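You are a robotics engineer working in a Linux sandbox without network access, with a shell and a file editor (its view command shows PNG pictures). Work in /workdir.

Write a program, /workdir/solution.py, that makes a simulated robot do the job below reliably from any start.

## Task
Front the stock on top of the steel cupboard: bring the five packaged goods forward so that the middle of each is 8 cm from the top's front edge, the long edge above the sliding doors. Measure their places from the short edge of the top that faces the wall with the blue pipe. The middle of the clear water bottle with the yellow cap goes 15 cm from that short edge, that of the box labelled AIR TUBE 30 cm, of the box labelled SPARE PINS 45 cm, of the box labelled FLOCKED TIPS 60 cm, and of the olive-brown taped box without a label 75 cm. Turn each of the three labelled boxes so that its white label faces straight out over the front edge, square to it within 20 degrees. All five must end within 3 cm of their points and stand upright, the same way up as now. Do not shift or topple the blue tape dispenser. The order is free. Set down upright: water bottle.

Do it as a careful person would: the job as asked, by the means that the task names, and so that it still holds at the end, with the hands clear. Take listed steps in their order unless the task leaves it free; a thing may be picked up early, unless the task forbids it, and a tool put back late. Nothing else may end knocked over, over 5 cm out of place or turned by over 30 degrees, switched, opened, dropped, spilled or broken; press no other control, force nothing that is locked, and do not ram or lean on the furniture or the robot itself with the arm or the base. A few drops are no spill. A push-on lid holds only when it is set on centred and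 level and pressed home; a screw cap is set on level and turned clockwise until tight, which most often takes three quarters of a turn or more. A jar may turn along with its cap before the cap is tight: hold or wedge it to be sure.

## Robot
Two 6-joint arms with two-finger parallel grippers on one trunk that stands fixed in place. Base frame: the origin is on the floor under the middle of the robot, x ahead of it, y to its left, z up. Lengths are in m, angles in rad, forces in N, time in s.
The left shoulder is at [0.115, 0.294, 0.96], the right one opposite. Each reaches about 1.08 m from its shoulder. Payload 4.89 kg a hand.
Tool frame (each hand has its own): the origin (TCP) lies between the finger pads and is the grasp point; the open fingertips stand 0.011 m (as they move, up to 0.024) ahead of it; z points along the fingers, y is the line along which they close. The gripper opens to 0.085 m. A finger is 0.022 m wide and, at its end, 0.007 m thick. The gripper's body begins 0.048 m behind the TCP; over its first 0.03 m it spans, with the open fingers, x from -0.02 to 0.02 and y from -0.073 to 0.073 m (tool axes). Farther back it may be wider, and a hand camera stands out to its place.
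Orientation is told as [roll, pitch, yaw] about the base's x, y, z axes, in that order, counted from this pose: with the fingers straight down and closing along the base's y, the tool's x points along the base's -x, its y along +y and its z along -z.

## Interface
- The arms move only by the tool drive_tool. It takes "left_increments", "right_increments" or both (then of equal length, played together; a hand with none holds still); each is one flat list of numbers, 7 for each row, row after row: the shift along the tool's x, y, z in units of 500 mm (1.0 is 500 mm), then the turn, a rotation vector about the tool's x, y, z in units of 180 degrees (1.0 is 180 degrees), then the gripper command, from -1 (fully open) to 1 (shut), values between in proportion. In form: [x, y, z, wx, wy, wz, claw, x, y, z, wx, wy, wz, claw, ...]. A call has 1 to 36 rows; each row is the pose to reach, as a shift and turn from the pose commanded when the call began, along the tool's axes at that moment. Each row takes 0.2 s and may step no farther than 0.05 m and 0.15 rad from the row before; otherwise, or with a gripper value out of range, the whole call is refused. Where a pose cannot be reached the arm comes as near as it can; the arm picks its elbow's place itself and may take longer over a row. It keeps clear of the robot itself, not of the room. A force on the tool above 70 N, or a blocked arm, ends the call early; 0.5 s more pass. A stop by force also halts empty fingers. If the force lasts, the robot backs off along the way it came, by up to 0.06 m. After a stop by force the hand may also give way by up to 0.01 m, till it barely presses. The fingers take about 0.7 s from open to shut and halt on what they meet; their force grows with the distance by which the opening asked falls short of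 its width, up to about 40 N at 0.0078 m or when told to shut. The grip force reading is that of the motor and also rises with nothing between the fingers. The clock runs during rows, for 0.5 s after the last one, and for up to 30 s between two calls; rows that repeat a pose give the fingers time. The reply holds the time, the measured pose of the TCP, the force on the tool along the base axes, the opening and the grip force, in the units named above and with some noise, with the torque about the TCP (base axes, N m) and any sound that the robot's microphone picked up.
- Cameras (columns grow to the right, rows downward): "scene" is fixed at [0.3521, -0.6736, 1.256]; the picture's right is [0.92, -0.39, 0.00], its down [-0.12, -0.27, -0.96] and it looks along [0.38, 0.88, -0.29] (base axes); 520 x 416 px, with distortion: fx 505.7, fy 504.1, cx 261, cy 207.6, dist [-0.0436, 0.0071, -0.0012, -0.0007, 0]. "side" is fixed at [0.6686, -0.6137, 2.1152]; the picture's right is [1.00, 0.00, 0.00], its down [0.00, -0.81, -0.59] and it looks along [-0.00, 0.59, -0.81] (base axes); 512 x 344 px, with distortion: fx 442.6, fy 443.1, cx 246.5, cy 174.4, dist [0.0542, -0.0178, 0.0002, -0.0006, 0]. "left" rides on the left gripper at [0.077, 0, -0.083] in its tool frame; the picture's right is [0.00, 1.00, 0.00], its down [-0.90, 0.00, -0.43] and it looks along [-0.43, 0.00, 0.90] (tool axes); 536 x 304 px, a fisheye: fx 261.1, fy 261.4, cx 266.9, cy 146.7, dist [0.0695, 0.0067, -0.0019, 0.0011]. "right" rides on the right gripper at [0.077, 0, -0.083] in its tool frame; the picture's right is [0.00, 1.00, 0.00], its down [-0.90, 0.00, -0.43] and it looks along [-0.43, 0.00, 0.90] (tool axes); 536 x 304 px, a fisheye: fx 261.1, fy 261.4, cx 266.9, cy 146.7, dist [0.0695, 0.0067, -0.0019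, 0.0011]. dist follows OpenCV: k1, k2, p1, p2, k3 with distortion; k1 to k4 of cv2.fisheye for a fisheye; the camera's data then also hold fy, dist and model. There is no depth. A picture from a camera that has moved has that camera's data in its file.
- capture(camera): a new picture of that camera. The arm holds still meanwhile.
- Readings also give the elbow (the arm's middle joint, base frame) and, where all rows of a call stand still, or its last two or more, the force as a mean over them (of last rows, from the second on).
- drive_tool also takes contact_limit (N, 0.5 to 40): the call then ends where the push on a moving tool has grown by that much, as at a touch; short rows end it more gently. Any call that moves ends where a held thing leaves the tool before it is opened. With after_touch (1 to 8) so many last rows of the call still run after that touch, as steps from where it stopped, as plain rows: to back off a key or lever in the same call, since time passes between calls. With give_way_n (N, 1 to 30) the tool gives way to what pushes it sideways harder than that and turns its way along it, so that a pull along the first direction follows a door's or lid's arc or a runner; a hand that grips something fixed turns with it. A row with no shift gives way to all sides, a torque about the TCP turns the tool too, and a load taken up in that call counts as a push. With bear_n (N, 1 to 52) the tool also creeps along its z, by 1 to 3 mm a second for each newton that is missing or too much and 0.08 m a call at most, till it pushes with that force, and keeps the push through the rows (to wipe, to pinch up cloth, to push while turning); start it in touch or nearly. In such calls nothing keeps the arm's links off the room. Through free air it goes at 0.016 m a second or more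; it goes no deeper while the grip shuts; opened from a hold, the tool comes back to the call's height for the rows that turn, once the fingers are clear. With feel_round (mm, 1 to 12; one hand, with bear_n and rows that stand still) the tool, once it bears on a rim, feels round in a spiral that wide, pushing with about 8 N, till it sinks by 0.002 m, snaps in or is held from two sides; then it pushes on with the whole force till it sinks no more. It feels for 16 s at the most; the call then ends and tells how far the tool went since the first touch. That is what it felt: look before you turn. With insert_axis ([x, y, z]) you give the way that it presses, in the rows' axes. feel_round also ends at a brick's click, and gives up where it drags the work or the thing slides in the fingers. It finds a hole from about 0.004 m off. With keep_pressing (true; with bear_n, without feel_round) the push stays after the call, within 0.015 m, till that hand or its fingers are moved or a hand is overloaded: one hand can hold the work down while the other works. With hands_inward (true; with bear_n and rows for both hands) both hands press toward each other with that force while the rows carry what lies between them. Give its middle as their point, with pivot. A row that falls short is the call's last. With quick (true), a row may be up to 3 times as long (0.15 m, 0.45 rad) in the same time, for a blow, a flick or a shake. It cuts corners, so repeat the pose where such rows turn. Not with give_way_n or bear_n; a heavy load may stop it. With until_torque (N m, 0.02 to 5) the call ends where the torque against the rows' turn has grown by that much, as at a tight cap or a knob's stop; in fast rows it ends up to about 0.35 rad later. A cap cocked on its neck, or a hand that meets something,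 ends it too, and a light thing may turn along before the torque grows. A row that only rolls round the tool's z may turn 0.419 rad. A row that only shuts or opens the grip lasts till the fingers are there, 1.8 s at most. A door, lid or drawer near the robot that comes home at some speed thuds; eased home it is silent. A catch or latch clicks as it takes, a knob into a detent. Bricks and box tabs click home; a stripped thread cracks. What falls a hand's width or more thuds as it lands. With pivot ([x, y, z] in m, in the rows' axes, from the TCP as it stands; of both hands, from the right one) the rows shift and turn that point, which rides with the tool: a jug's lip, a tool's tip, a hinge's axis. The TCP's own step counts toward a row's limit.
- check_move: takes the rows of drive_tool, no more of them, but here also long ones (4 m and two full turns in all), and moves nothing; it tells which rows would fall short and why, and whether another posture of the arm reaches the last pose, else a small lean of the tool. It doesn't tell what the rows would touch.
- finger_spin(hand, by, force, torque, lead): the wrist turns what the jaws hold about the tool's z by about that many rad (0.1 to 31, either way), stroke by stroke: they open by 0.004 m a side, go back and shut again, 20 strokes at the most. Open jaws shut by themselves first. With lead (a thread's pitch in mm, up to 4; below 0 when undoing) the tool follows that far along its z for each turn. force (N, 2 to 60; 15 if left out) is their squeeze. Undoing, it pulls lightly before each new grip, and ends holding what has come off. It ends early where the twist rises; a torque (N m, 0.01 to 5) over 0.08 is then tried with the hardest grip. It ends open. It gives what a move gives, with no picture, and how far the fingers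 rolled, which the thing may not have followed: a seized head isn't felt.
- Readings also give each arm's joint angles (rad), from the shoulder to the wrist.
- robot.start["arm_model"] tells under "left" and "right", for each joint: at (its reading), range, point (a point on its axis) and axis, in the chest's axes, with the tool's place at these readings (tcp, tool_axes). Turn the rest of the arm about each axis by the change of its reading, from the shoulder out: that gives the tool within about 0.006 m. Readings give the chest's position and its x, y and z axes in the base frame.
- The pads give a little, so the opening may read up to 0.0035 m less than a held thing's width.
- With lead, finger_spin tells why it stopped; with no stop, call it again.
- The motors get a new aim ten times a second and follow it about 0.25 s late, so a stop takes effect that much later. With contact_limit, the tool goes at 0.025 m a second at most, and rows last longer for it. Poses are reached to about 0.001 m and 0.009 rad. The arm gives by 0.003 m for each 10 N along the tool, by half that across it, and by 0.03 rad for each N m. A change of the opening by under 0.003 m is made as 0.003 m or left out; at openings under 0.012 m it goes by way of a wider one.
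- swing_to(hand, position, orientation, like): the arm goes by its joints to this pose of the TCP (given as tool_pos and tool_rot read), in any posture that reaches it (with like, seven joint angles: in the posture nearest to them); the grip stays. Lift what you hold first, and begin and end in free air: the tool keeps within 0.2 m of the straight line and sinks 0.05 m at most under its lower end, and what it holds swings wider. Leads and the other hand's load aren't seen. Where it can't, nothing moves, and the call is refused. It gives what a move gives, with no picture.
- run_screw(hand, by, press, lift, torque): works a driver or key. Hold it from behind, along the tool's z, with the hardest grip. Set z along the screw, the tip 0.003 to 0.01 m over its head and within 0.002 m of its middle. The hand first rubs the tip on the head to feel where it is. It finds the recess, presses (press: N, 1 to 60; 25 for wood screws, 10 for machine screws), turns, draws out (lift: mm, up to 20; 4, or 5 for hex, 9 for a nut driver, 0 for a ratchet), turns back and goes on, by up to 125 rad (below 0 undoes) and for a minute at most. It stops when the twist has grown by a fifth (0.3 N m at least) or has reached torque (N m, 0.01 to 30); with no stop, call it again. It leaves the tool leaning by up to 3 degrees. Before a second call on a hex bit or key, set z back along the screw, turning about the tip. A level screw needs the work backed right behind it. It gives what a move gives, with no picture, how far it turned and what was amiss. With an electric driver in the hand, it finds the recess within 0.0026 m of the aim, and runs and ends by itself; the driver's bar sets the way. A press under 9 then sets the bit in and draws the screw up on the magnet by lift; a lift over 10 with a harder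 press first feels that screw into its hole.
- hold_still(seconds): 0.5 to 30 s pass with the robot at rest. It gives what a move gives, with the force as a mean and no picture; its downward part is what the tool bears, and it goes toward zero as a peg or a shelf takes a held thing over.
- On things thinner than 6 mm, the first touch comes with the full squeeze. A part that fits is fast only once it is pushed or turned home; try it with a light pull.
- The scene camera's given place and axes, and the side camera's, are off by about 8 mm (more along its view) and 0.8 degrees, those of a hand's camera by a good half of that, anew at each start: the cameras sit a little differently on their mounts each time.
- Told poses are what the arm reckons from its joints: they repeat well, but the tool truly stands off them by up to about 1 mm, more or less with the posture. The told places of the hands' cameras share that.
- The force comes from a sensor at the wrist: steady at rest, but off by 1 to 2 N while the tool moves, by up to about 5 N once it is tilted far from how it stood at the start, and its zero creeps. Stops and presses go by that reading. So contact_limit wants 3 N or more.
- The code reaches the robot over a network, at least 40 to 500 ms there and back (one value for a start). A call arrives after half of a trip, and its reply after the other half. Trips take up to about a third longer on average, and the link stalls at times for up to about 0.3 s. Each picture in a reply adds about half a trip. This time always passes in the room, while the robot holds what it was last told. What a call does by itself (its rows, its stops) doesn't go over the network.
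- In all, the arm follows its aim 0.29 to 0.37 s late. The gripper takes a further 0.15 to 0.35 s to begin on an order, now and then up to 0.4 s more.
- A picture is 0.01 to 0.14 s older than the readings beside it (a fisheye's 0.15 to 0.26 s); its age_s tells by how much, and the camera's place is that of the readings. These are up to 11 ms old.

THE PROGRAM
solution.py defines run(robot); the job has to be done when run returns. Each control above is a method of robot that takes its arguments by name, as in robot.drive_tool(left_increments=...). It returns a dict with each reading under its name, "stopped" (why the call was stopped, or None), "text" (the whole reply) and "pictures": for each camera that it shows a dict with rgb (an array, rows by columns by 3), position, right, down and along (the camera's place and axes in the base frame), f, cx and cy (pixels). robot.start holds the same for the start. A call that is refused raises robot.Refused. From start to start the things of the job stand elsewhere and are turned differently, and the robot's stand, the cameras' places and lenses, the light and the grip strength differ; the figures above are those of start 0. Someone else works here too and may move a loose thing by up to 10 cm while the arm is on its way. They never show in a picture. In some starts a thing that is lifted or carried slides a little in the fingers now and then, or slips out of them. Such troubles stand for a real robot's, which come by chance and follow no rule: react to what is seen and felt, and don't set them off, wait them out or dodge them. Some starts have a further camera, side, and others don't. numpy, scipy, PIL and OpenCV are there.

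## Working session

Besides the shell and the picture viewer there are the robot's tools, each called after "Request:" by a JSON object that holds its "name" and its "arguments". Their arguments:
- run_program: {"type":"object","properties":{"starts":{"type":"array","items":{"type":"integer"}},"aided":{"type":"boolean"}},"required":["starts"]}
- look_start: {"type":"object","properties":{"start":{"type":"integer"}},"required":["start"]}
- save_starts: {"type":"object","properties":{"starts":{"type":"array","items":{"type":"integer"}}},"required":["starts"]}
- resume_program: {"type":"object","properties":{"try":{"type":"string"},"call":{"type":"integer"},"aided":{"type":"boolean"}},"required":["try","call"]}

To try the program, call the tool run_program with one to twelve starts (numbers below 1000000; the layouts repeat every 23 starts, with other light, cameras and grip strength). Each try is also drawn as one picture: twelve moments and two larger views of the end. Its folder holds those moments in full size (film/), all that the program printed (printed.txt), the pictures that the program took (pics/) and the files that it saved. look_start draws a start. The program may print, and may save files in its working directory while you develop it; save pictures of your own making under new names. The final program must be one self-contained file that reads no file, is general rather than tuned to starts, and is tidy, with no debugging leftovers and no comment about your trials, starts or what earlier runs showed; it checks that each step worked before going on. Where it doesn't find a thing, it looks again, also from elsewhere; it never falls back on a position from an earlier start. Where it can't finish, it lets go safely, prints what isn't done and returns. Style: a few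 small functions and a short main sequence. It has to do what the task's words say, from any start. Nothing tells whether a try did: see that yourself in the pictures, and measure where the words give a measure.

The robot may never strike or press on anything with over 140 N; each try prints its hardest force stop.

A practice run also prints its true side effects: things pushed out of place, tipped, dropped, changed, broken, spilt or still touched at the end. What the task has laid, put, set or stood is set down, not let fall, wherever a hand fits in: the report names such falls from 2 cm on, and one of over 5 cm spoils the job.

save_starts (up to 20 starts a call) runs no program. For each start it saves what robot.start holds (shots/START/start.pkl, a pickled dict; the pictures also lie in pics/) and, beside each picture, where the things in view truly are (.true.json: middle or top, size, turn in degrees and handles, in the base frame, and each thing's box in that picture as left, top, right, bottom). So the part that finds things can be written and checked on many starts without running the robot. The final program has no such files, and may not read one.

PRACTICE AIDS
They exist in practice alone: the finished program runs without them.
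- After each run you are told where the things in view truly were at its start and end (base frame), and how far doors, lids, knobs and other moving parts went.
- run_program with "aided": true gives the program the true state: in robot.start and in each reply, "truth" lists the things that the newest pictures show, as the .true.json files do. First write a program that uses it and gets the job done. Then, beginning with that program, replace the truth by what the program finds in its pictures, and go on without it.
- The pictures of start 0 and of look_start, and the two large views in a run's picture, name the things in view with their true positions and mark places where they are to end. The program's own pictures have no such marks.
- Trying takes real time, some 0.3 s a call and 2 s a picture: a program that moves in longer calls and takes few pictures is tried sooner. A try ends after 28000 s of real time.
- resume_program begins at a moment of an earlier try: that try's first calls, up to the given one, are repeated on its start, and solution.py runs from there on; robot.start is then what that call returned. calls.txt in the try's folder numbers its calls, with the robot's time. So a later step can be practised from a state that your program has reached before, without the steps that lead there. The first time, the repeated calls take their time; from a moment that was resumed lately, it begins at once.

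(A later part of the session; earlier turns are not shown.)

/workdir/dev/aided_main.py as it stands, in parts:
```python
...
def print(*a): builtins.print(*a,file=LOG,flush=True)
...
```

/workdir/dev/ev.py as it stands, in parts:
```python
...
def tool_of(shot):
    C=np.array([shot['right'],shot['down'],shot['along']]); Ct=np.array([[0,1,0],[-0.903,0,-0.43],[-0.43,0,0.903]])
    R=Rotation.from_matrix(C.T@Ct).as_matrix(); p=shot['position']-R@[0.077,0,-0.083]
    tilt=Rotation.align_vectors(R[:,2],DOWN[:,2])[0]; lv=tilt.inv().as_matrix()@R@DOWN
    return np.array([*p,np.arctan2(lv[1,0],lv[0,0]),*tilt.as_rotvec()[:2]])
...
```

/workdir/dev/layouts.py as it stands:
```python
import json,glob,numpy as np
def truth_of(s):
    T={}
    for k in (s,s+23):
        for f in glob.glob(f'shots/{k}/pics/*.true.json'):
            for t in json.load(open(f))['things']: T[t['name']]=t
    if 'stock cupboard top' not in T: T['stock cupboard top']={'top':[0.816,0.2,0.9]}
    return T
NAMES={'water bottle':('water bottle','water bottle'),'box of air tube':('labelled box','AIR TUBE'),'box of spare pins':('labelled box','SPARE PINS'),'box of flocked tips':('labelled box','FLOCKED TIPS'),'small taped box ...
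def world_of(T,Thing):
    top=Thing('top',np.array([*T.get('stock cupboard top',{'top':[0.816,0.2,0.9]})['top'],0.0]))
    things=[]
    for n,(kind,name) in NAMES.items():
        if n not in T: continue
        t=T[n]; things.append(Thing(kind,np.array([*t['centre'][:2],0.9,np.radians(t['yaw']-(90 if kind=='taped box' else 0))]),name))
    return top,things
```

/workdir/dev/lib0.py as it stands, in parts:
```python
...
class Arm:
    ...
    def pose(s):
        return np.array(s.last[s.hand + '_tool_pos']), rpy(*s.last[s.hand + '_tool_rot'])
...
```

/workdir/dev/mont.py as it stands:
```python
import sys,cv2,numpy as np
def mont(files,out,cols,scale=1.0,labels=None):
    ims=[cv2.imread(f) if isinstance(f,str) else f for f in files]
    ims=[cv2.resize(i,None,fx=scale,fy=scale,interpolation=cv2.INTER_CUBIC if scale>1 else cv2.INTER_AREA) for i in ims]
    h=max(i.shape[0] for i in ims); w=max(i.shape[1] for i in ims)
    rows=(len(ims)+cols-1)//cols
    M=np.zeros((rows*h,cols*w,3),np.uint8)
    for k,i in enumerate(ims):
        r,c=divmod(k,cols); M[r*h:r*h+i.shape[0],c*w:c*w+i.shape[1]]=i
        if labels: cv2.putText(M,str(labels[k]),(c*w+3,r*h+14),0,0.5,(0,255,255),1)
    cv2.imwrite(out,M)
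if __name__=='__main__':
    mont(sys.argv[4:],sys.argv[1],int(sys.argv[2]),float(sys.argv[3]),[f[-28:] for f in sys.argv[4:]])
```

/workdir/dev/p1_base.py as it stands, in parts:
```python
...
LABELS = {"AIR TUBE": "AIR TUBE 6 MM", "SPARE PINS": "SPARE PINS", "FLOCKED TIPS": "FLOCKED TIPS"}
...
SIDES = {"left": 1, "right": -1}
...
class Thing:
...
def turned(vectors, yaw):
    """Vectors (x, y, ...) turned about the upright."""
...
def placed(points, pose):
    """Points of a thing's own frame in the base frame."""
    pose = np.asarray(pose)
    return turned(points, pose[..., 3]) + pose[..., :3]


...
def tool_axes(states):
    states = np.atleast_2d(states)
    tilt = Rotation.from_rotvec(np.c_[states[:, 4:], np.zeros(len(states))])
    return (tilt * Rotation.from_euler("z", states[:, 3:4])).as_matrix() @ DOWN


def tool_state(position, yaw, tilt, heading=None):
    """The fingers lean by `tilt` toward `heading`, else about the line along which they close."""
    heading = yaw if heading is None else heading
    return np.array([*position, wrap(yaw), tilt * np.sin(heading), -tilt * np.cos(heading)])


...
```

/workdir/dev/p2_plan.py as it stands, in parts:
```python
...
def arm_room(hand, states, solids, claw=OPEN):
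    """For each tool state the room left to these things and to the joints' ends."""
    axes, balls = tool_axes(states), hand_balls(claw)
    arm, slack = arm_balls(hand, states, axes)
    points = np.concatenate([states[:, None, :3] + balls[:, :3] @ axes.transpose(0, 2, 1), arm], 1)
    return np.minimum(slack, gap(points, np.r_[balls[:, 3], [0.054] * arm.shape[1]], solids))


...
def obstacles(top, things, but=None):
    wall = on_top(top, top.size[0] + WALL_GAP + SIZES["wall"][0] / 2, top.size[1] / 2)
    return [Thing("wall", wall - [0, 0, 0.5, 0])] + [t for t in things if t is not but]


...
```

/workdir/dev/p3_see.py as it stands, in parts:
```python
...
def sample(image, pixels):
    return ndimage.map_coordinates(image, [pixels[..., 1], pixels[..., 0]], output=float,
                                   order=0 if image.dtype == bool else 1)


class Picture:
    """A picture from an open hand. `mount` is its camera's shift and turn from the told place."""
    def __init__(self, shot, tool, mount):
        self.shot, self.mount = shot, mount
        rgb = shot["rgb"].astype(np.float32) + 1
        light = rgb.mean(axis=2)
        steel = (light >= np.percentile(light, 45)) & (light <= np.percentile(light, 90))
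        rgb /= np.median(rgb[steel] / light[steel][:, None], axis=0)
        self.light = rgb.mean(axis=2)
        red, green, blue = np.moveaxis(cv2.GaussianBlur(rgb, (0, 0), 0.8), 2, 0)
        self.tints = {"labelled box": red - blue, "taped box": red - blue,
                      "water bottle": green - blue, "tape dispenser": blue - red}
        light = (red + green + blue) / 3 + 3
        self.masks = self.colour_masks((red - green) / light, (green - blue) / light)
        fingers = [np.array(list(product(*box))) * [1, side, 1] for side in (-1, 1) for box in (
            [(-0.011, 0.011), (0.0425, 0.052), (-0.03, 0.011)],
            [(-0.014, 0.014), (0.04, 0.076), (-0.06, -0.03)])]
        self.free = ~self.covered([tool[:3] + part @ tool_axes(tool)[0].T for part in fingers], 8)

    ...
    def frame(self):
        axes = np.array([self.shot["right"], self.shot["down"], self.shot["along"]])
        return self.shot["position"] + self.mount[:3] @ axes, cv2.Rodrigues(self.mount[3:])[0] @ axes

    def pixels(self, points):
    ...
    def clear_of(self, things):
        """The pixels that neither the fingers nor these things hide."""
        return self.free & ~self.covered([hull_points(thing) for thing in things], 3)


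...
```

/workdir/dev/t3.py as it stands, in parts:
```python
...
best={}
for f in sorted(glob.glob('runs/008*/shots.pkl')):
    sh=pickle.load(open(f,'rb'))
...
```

View /workdir/dev/m.png

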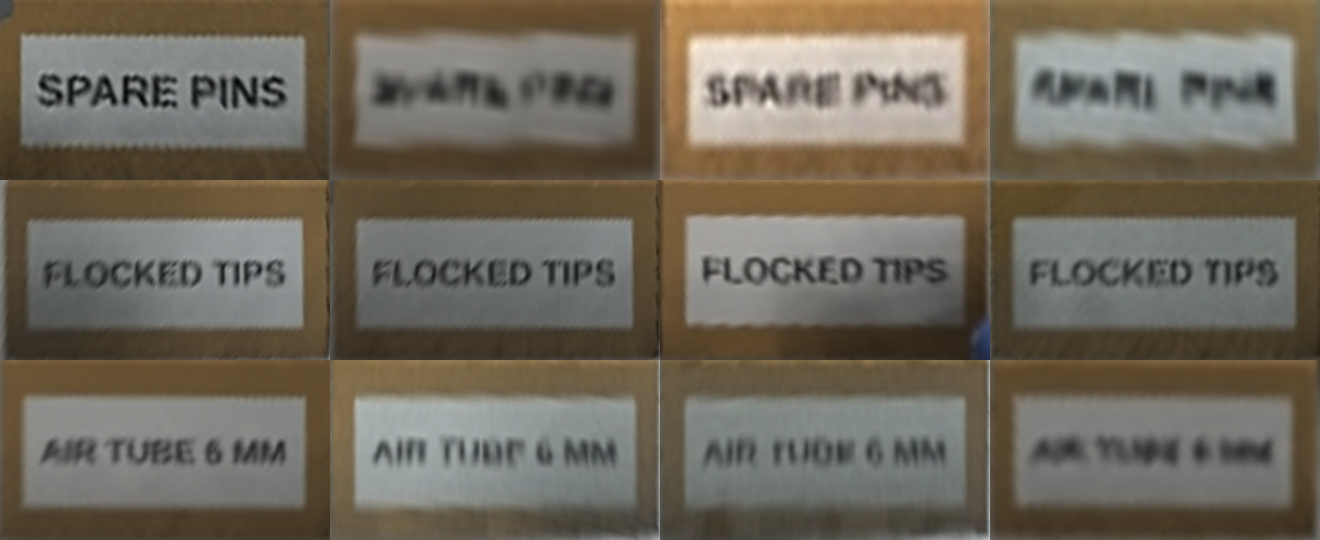

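```bash
cd /workdir; export OMP_NUM_THREADS=1 OPENBLAS_NUM_THREADS=1; cat > dev/t4.py <<'E'
import sys; sys.argv=['x']; sys.path.insert(0,'dev')
from ev import *
from PIL import Image, ImageDraw, ImageFont
CELL=0.0005
def let_pil(text,stroke=1,size=48):
    im=Image.new('L',(700,120)); ImageDraw.Draw(im).text((10,20),text,255,ImageFont.load_default(size),stroke_width=stroke)
    return np.array(im)
def let_cv(text,font=cv2.FONT_HERSHEY_SIMPLEX,th=6):
    im=np.zeros((120,700),np.uint8); cv2.putText(im,text,(10,80),font,2,255,th,cv2.LINE_AA); return im
def norm(im,aspect=1.0):
    x,y,w,h=cv2.boundingRect(im); H=round(h*164/w*aspect)
    im=cv2.resize(im[y:y+h,x:x+w].astype(np.float32),(164,H),interpolation=cv2.INTER_AREA)
    return np.pad(im,(((44-H)//2,44-H-(44-H)//2),(3,3)))
sets={'pil':[norm(let_pil(t)) for t in LABELS.values()],'pil2':[norm(let_pil(t,2,60)) for t in LABELS.values()],'cv':[norm(let_cv(t),0.85) for t in LABELS.values()]}
mont([x.astype(np.uint8)[...,None].repeat(3,2) for s in sets.values() for x in s],'dev/m2.png',3,2)
import os
if not os.path.exists('dev/crops.pkl'):
  data=[]
  for f in sorted(glob.glob('runs/008*/shots.pkl')):
    sh=pickle.load(open(f,'rb'))
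    for s in sh:
        p=Picture(s['pic'],tool_of(s['pic']),np.zeros(6))
        _,th=world_of(s['truth'],Thing); sup=fit([p],th)
        for t in th:
            if t.kind!='labelled box': continue
            t.pose[:2]+=np.random.randn(2)*0.001
            eye=turned(p.frame()[0]-t.pose[:3],-t.pose[3])-[0,-0.0325,0.03]; d=np.linalg.norm(eye); c=-eye[1]/d
            g=np.stack(np.meshgrid(np.arange(-95,96)*CELL,[-0.0325],0.03-np.arange(-32,33)*CELL,indexing='ij'),-1)[:,0].transpose(1,0,2)
            px=p.pixels(placed(g,t.pose))
            if c<0.1 or sample(p.clear_of([o for o in th if o is not t]),px).mean()<0.9: continue
            rgb=s['pic']['rgb'].astype(np.float32)
            data.append(dict(run=f,tag=s['tag'],name=t.name,c=c,d=d,px=px,light=sample(p.light,px),tint=sample(p.tints['labelled box'],px),rgb=np.stack([sample(rgb[...,k],px) for k in range(3)],-1)))
  pickle.dump(data,open('dev/crops.pkl','wb'))
data=pickle.load(open('dev/crops.pkl','rb')); names=list(LABELS)
np.set_printoptions(precision=2)
for key,temps in sets.items():
  for blur,k in ((0.7,1.0),(1.0,1.0),(1.3,1.0),(1.0,0.0)):
    res=[]
    for e in data:
        px=e['px']; J=np.stack([px[33,95]-px[32,95],px[32,96]-px[32,95]],1); sig=blur*np.linalg.norm(np.linalg.inv(J),axis=1)
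        ink=-(e['light']+k*e['tint']).astype(np.float32)
        sc=np.array([cv2.matchTemplate(ink,ndimage.gaussian_filter(t,sig),cv2.TM_CCOEFF_NORMED).max() for t in temps])
        i=names.index(e['name']); res.append((abs(np.linalg.det(J))**0.5*2,sc[i],sc[i]-np.delete(sc,i).max(),i))
    res=np.array(res); out=[]
    for lo,hi in ((0,0.25),(0.25,0.33),(0.33,0.42),(0.42,0.55),(0.55,9)):
        m=(res[:,0]>=lo)&(res[:,0]<hi); out.append('n%d ok%.2f ncc%.2f mg%.3f min%.3f'%(m.sum(),(res[m,2]>0).mean(),res[m,1].mean(),res[m,2].mean(),res[m,2].min()))
    print(key,blur,k,' | '.join(out))
E
python dev/t4.py
```

```text
pil 0.7 1.0 n14 ok0.86 ncc0.44 mg0.094 min-0.213 | n27 ok0.85 ncc0.80 mg0.042 min-0.076 | n112 ok1.00 ncc0.87 mg0.101 min0.024 | n31 ok1.00 ncc0.86 mg0.127 min0.045 | n11 ok0.91 ncc0.78 mg0.188 min-0.027
pil 1.0 1.0 n14 ok0.86 ncc0.48 mg0.151 min-0.506 | n27 ok0.85 ncc0.78 mg0.032 min-0.141 | n112 ok1.00 ncc0.87 mg0.079 min0.011 | n31 ok1.00 ncc0.85 mg0.099 min0.028 | n11 ok0.91 ncc0.78 mg0.157 min-0.035
pil 1.3 1.0 n14 ok0.79 ncc0.44 mg0.134 min-0.913 | n27 ok0.78 ncc0.74 mg0.024 min-0.202 | n112 ok0.97 ncc0.83 mg0.065 min-0.026 | n31 ok1.00 ncc0.83 mg0.076 min0.008 | n11 ok0.91 ncc0.75 mg0.121 min-0.050
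pil 1.0 0.0 n14 ok0.50 ncc0.39 mg0.030 min-0.536 | n27 ok0.81 ncc0.77 mg0.039 min-0.137 | n112 ok1.00 ncc0.85 mg0.086 min0.004 | n31 ok1.00 ncc0.85 mg0.101 min0.023 | n11 ok0.91 ncc0.77 mg0.159 min-0.034
pil2 0.7 1.0 n14 ok0.86 ncc0.43 mg0.076 min-0.201 | n27 ok0.93 ncc0.81 mg0.045 min-0.042 | n112 ok1.00 ncc0.88 mg0.101 min0.016 | n31 ok1.00 ncc0.86 mg0.126 min0.041 | n11 ok1.00 ncc0.78 mg0.190 min0.004
pil2 1.0 1.0 n14 ok0.86 ncc0.47 mg0.114 min-0.484 | n27 ok0.89 ncc0.79 mg0.033 min-0.105 | n112 ok1.00 ncc0.87 mg0.079 min0.009 | n31 ok1.00 ncc0.85 mg0.098 min0.024 | n11 ok0.91 ncc0.78 mg0.159 min-0.003
pil2 1.3 1.0 n14 ok0.79 ncc0.43 mg0.085 min-0.875 | n27 ok0.78 ncc0.74 mg0.024 min-0.180 | n112 ok0.98 ncc0.83 mg0.065 min-0.024 | n31 ok1.00 ncc0.83 mg0.075 min0.009 | n11 ok0.91 ncc0.75 mg0.123 min-0.016
pil2 1.0 0.0 n14 ok0.50 ncc0.38 mg0.029 min-0.509 | n27 ok0.89 ncc0.77 mg0.040 min-0.121 | n112 ok1.00 ncc0.85 mg0.087 min0.002 | n31 ok1.00 ncc0.84 mg0.101 min0.019 | n11 ok0.91 ncc0.77 mg0.162 min-0.001
cv 0.7 1.0 n14 ok0.57 ncc0.37 mg0.043 min-0.083 | n27 ok0.93 ncc0.78 mg0.064 min-0.023 | n112 ok1.00 ncc0.85 mg0.106 min0.035 | n31 ok1.00 ncc0.85 mg0.139 min0.040 | n11 ok1.00 ncc0.74 mg0.174 min0.068
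cv 1.0 1.0 n14 ok0.50 ncc0.38 mg0.128 min-0.241 | n27 ok0.85 ncc0.75 mg0.053 min-0.064 | n112 ok1.00 ncc0.83 mg0.098 min0.025 | n31 ok1.00 ncc0.84 mg0.122 min0.015 | n11 ok1.00 ncc0.75 mg0.154 min0.038
cv 1.3 1.0 n14 ok0.57 ncc0.33 mg0.167 min-0.594 | n27 ok0.70 ncc0.68 mg0.030 min-0.126 | n112 ok1.00 ncc0.79 mg0.091 min0.006 | n31 ok0.97 ncc0.82 mg0.107 min-0.014 | n11 ok1.00 ncc0.73 mg0.132 min0.009
cv 1.0 0.0 n14 ok0.43 ncc0.37 mg0.021 min-0.350 | n27 ok0.89 ncc0.74 mg0.060 min-0.042 | n112 ok1.00 ncc0.82 mg0.104 min0.020 | n31 ok1.00 ncc0.84 mg0.125 min0.006 | n11 ok1.00 ncc0.74 mg0.156 min0.041
```

```bash
cd /workdir; export OMP_NUM_THREADS=1 OPENBLAS_NUM_THREADS=1; cat > dev/t5.py <<'E'
import sys; sys.argv=['x']; sys.path.insert(0,'dev')
from ev import *
W={" ":278,"I":278,"6":556,"F":611,"L":611,"T":611,"E":667,"P":667,"S":667,"O":778,"M":833}
def let_cv(text,font=cv2.FONT_HERSHEY_SIMPLEX,th=6):
    im=np.zeros((120,700),np.uint8); cv2.putText(im,text,(10,80),font,2,255,th,cv2.LINE_AA); return im
def let_w(text,th=8,gapw=5):
    cells=[]
    for ch in text:
        w=round(W.get(ch,722)/10); 
        if ch==' ': cells.append(np.zeros((70,w),np.uint8)); continue
        im=let_cv(ch,th=th); x,y,a,b=cv2.boundingRect(im); g=gapw+(2 if ch=='I' else 0)-(3 if ch in 'AT' else 0)
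        cells.append(np.pad(cv2.resize(im[y:y+b,x:x+a],(w-2*g,70)),((0,0),(g,g))))
    return np.hstack(cells)
def norm(im,aspect=1.0,wd=164):
    x,y,w,h=cv2.boundingRect(im); H=round(h*wd/w*aspect)
    im=cv2.resize(im[y:y+h,x:x+w].astype(np.float32),(wd,H),interpolation=cv2.INTER_AREA)
    return np.pad(im,(((44-H)//2,44-H-(44-H)//2),(3,3)))
L=LABELS.values()
sets={'w':[norm(let_w(t)) for t in L],'w162':[norm(let_w(t),wd=162) for t in L],'cv':[norm(let_cv(t),0.85) for t in L],'cv.75':[norm(let_cv(t),0.75) for t in L],'cv162':[norm(let_cv(t),0.85,162) for t in L],'cv8':[norm(let_cv(t,th=8),0.8,163) for t in L],'dup':[norm(let_cv(t,cv2.FONT_HERSHEY_DUPLEX,5),0.85) for t in L]}
mont([x.astype(np.uint8)[...,None].repeat(3,2) for s in sets.values() for x in s],'dev/m2.png',3,2)
data=pickle.load(open('dev/crops.pkl','rb')); names=list(LABELS)
np.set_printoptions(precision=2)
for key,temps in sets.items():
  for blur,k,hp in ((0.5,1.0,0),(0.7,1.0,0),(0.7,0.6,0),(0.7,0.6,1)):
    res=[]
    for e in data:
        px=e['px']; J=np.stack([px[33,95]-px[32,95],px[32,96]-px[32,95]],1); sig=blur*np.linalg.norm(np.linalg.inv(J),axis=1)
        ink=-(e['light']+k*e['tint']).astype(np.float32)
        f=(lambda a:a-ndimage.gaussian_filter1d(a,25,axis=1)*0.6) if hp else (lambda a:a)
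        sc=np.array([cv2.matchTemplate(f(ink),f(ndimage.gaussian_filter(t,sig)),cv2.TM_CCOEFF_NORMED).max() for t in temps])
        i=names.index(e['name']); res.append((abs(np.linalg.det(J))**0.5*2,sc[i],sc[i]-np.delete(sc,i).max(),i))
    res=np.array(res); out=[]
    for lo,hi in ((0.25,0.3),(0.3,0.35),(0.35,0.42),(0.42,0.55),(0.55,9)):
        m=(res[:,0]>=lo)&(res[:,0]<hi); out.append('n%d ok%.2f c%.2f mg%.3f/%.3f'%(m.sum(),(res[m,2]>0).mean(),res[m,1].mean(),res[m,2].mean(),res[m,2].min()))
    print(key,blur,k,hp,' | '.join(out))
E
python dev/t5.py
```

```text
w 0.5 1.0 0 n11 ok1.00 c0.74 mg0.044/0.020 | n20 ok0.95 c0.83 mg0.076/-0.014 | n108 ok0.99 c0.85 mg0.120/-0.003 | n31 ok1.00 c0.85 mg0.155/0.047 | n11 ok1.00 c0.81 mg0.243/0.104
w 0.7 1.0 0 n11 ok0.91 c0.75 mg0.042/-0.003 | n20 ok1.00 c0.84 mg0.069/0.008 | n108 ok0.99 c0.87 mg0.110/-0.003 | n31 ok1.00 c0.87 mg0.142/0.049 | n11 ok1.00 c0.82 mg0.225/0.091
w 0.7 0.6 0 n11 ok1.00 c0.75 mg0.047/0.003 | n20 ok1.00 c0.84 mg0.070/0.015 | n108 ok1.00 c0.87 mg0.112/0.001 | n31 ok1.00 c0.87 mg0.142/0.050 | n11 ok1.00 c0.82 mg0.226/0.092
w 0.7 0.6 1 n11 ok1.00 c0.72 mg0.136/0.080 | n20 ok1.00 c0.78 mg0.182/0.093 | n108 ok1.00 c0.81 mg0.275/0.067 | n31 ok1.00 c0.81 mg0.314/0.117 | n11 ok1.00 c0.80 mg0.426/0.228
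w162 0.5 1.0 0 n11 ok1.00 c0.75 mg0.042/0.015 | n20 ok0.95 c0.84 mg0.075/-0.023 | n108 ok1.00 c0.85 mg0.121/0.006 | n31 ok1.00 c0.86 mg0.157/0.050 | n11 ok1.00 c0.81 mg0.241/0.063
w162 0.7 1.0 0 n11 ok0.91 c0.76 mg0.041/-0.021 | n20 ok1.00 c0.85 mg0.067/0.000 | n108 ok1.00 c0.88 mg0.109/0.007 | n31 ok1.00 c0.88 mg0.143/0.052 | n11 ok1.00 c0.82 mg0.223/0.057
w162 0.7 0.6 0 n11 ok0.91 c0.75 mg0.044/-0.008 | n20 ok1.00 c0.85 mg0.067/0.008 | n108 ok1.00 c0.87 mg0.111/0.011 | n31 ok1.00 c0.88 mg0.143/0.054 | n11 ok1.00 c0.82 mg0.223/0.058
w162 0.7 0.6 1 n11 ok1.00 c0.73 mg0.133/0.085 | n20 ok1.00 c0.79 mg0.174/0.075 | n108 ok1.00 c0.81 mg0.268/0.072 | n31 ok1.00 c0.82 mg0.308/0.137 | n11 ok1.00 c0.80 mg0.422/0.151
cv 0.5 1.0 0 n11 ok1.00 c0.72 mg0.053/0.001 | n20 ok0.95 c0.82 mg0.080/-0.013 | n108 ok1.00 c0.82 mg0.109/0.026 | n31 ok1.00 c0.82 mg0.146/0.047 | n11 ok1.00 c0.71 mg0.180/0.084
cv 0.7 1.0 0 n11 ok0.82 c0.73 mg0.054/-0.023 | n20 ok1.00 c0.83 mg0.075/0.013 | n108 ok1.00 c0.85 mg0.107/0.035 | n31 ok1.00 c0.85 mg0.139/0.040 | n11 ok1.00 c0.74 mg0.174/0.068
cv 0.7 0.6 0 n11 ok0.82 c0.73 mg0.058/-0.019 | n20 ok1.00 c0.82 mg0.076/0.025 | n108 ok1.00 c0.84 mg0.109/0.032 | n31 ok1.00 c0.85 mg0.140/0.037 | n11 ok1.00 c0.74 mg0.174/0.068
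cv 0.7 0.6 1 n11 ok1.00 c0.69 mg0.174/0.099 | n20 ok1.00 c0.75 mg0.191/0.103 | n108 ok1.00 c0.76 mg0.246/0.062 | n31 ok1.00 c0.75 mg0.301/0.064 | n11 ok1.00 c0.65 mg0.310/0.161
cv.75 0.5 1.0 0 n11 ok0.91 c0.72 mg0.046/-0.000 | n20 ok0.90 c0.81 mg0.076/-0.015 | n108 ok1.00 c0.82 mg0.104/0.015 | n31 ok1.00 c0.82 mg0.134/0.038 | n11 ok1.00 c0.71 mg0.162/0.085
cv.75 0.7 1.0 0 n11 ok0.82 c0.73 mg0.051/-0.021 | n20 ok1.00 c0.83 mg0.072/0.012 | n108 ok1.00 c0.85 mg0.102/0.026 | n31 ok1.00 c0.85 mg0.129/0.032 | n11 ok1.00 c0.74 mg0.157/0.065
cv.75 0.7 0.6 0 n11 ok0.82 c0.73 mg0.055/-0.017 | n20 ok1.00 c0.83 mg0.074/0.024 | n108 ok1.00 c0.84 mg0.104/0.030 | n31 ok1.00 c0.85 mg0.130/0.030 | n11 ok1.00 c0.74 mg0.158/0.066
cv.75 0.7 0.6 1 n11 ok1.00 c0.69 mg0.168/0.097 | n20 ok1.00 c0.76 mg0.187/0.093 | n108 ok1.00 c0.76 mg0.241/0.068 | n31 ok1.00 c0.76 mg0.293/0.061 | n11 ok1.00 c0.64 mg0.295/0.163
cv162 0.5 1.0 0 n11 ok0.91 c0.73 mg0.053/-0.003 | n20 ok0.95 c0.83 mg0.081/-0.016 | n108 ok1.00 c0.83 mg0.114/0.031 | n31 ok1.00 c0.83 mg0.149/0.043 | n11 ok1.00 c0.72 mg0.186/0.055
cv162 0.7 1.0 0 n11 ok0.82 c0.74 mg0.054/-0.034 | n20 ok1.00 c0.83 mg0.074/0.011 | n108 ok1.00 c0.85 mg0.109/0.036 | n31 ok1.00 c0.86 mg0.142/0.047 | n11 ok1.00 c0.75 mg0.178/0.041
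cv162 0.7 0.6 0 n11 ok0.82 c0.74 mg0.058/-0.030 | n20 ok1.00 c0.83 mg0.074/0.023 | n108 ok1.00 c0.85 mg0.111/0.036 | n31 ok1.00 c0.85 mg0.143/0.046 | n11 ok1.00 c0.75 mg0.178/0.040
cv162 0.7 0.6 1 n11 ok1.00 c0.70 mg0.171/0.114 | n20 ok1.00 c0.76 mg0.184/0.106 | n108 ok1.00 c0.77 mg0.244/0.034 | n31 ok1.00 c0.77 mg0.296/0.045 | n11 ok1.00 c0.66 mg0.316/0.110
cv8 0.5 1.0 0 n11 ok0.82 c0.73 mg0.047/-0.009 | n20 ok0.95 c0.83 mg0.076/-0.060 | n108 ok1.00 c0.84 mg0.111/0.028 | n31 ok1.00 c0.83 mg0.143/0.042 | n11 ok1.00 c0.74 mg0.177/0.045
cv8 0.7 1.0 0 n11 ok0.91 c0.74 mg0.049/-0.030 | n20 ok0.95 c0.83 mg0.070/-0.027 | n108 ok1.00 c0.86 mg0.106/0.032 | n31 ok1.00 c0.86 mg0.135/0.046 | n11 ok1.00 c0.76 mg0.168/0.032
cv8 0.7 0.6 0 n11 ok0.91 c0.74 mg0.053/-0.024 | n20 ok0.95 c0.83 mg0.071/-0.015 | n108 ok1.00 c0.85 mg0.108/0.030 | n31 ok1.00 c0.86 mg0.137/0.047 | n11 ok1.00 c0.76 mg0.168/0.032
cv8 0.7 0.6 1 n11 ok1.00 c0.70 mg0.167/0.089 | n20 ok1.00 c0.77 mg0.185/0.083 | n108 ok1.00 c0.77 mg0.245/0.043 | n31 ok1.00 c0.77 mg0.293/0.046 | n11 ok1.00 c0.67 mg0.313/0.103
dup 0.5 1.0 0 n11 ok0.91 c0.72 mg0.054/-0.003 | n20 ok0.95 c0.81 mg0.080/-0.021 | n108 ok1.00 c0.82 mg0.117/0.037 | n31 ok1.00 c0.82 mg0.148/0.052 | n11 ok1.00 c0.72 mg0.175/0.099
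dup 0.7 1.0 0 n11 ok0.91 c0.73 mg0.057/-0.010 | n20 ok1.00 c0.82 mg0.074/0.006 | n108 ok1.00 c0.85 mg0.113/0.034 | n31 ok1.00 c0.85 mg0.141/0.043 | n11 ok1.00 c0.74 mg0.171/0.082
dup 0.7 0.6 0 n11 ok0.91 c0.73 mg0.061/-0.006 | n20 ok1.00 c0.82 mg0.075/0.017 | n108 ok1.00 c0.84 mg0.115/0.034 | n31 ok1.00 c0.85 mg0.142/0.042 | n11 ok1.00 c0.74 mg0.171/0.084
dup 0.7 0.6 1 n11 ok1.00 c0.69 mg0.177/0.083 | n20 ok1.00 c0.75 mg0.191/0.104 | n108 ok1.00 c0.76 mg0.260/0.074 | n31 ok1.00 c0.75 mg0.308/0.068 | n11 ok1.00 c0.64 mg0.303/0.188
```

```bash
cd /workdir; export OMP_NUM_THREADS=1 OPENBLAS_NUM_THREADS=1; cat > dev/t6.py <<'E'
import sys; sys.argv=['x']; sys.path.insert(0,'dev')
from ev import *
np.set_printoptions(precision=2)
sh=pickle.load(open('runs/008_start0/shots.pkl','rb')); base=Picture(sh[0]['pic'],tool_of(sh[0]['pic']),np.zeros(6))
Ct=np.array([[0,1,0],[-0.903,0,-0.43],[-0.43,0,0.903]])
import copy
def virtual(state):
    R=tool_axes(state)[0]; p=copy.copy(base); p.shot=dict(base.shot); C=Ct@R.T
    p.shot.update(position=state[:3]+R@[0.077,0,-0.083],right=C[0],down=C[1],along=C[2]); return p
G=np.array([[x,y,0.9] for x in np.arange(0.6,1.01,0.04) for y in np.arange(-0.24,0.65,0.04)])
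box=G[:,None]+np.array([[a*0.05,b*0.05,z] for a in (-1,1) for b in (-1,1) for z in (0,0.06)])
cap=G[:,None]+np.array([[a*0.022,b*0.022,z] for a in (-1,1) for b in (-1,1) for z in (0.196,0.215)])
def cover(state):
    p=virtual(state); d=np.linalg.norm(G-p.frame()[0],axis=1)
    return np.stack([(sample(p.free,p.pixels(box)).mean(1)>0.8)*(d<0.72),sample(p.free,p.pixels(cap)).mean(1)>0.9])
top=Thing('top',np.array([0.766,0.2,0.9,0])); sol=obstacles(top,[])
if __name__=='__main__':
  for hand in SIDES:
    C=[(x,y,z,yaw,t) for x in (0.45,0.5,0.55,0.6,0.65,0.7) for y in np.arange(-0.3,0.7,0.1) for z in (1.26,1.32,1.38) for yaw in (0,-0.4,0.4,-0.8,0.8,-1.5,1.5) for t in (0,0.2,0.35,0.5)]
    S=np.array([tool_state(c[:3],c[3],c[4]) for c in C]); ok=arm_room(hand,S,sol)>0.04
    C=np.array(C)[ok]; V=np.array([cover(s) for s in S[ok]],float); print(hand,len(C))
    have=np.zeros(V.shape[1:]); u=lambda h:(1-0.3**h).mean(axis=(-1,-2))
    for k in range(5):
        i=np.argmax(u(have+V)); have+=V[i]; print('  ',C[i],'alone',V[i].mean(1),'>=1',(have>=1).mean(1),'>=2',(have>=2).mean(1))
E
python dev/t6.py
```

```text
left 3074
   [0.6  0.2  1.32 0.   0.35] alone [0.73 0.78] >=1 [0.73 0.78] >=2 [0. 0.]
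   [0.55 0.   1.32 0.   0.35] alone [0.61 0.71] >=1 [0.86 0.96] >=2 [0.49 0.53]
   [0.6  0.4  1.32 0.   0.2 ] alone [0.7  0.59] >=1 [0.95 1.  ] >=2 [0.78 0.76]
   [0.55 0.   1.26 0.4  0.5 ] alone [0.65 0.68] >=1 [0.98 1.  ] >=2 [0.85 0.93]
   [ 0.6   0.3   1.26 -0.4   0.5 ] alone [0.7  0.66] >=1 [1. 1.] >=2 [0.93 0.96]
right 1711
   [0.55 0.2  1.26 0.   0.5 ] alone [0.77 0.7 ] >=1 [0.77 0.7 ] >=2 [0. 0.]
   [0.55 0.   1.32 0.   0.35] alone [0.61 0.71] >=1 [0.87 0.94] >=2 [0.51 0.46]
   [0.6  0.2  1.26 0.4  0.5 ] alone [0.68 0.59] >=1 [0.91 1.  ] >=2 [0.8  0.77]
   [ 0.7  -0.3   1.32  1.5   0.35] alone [0.4  0.87] >=1 [0.96 1.  ] >=2 [0.84 0.97]
   [0.45 0.2  1.26 0.   0.5 ] alone [0.68 0.63] >=1 [0.96 1.  ] >=2 [0.93 1.  ]
```

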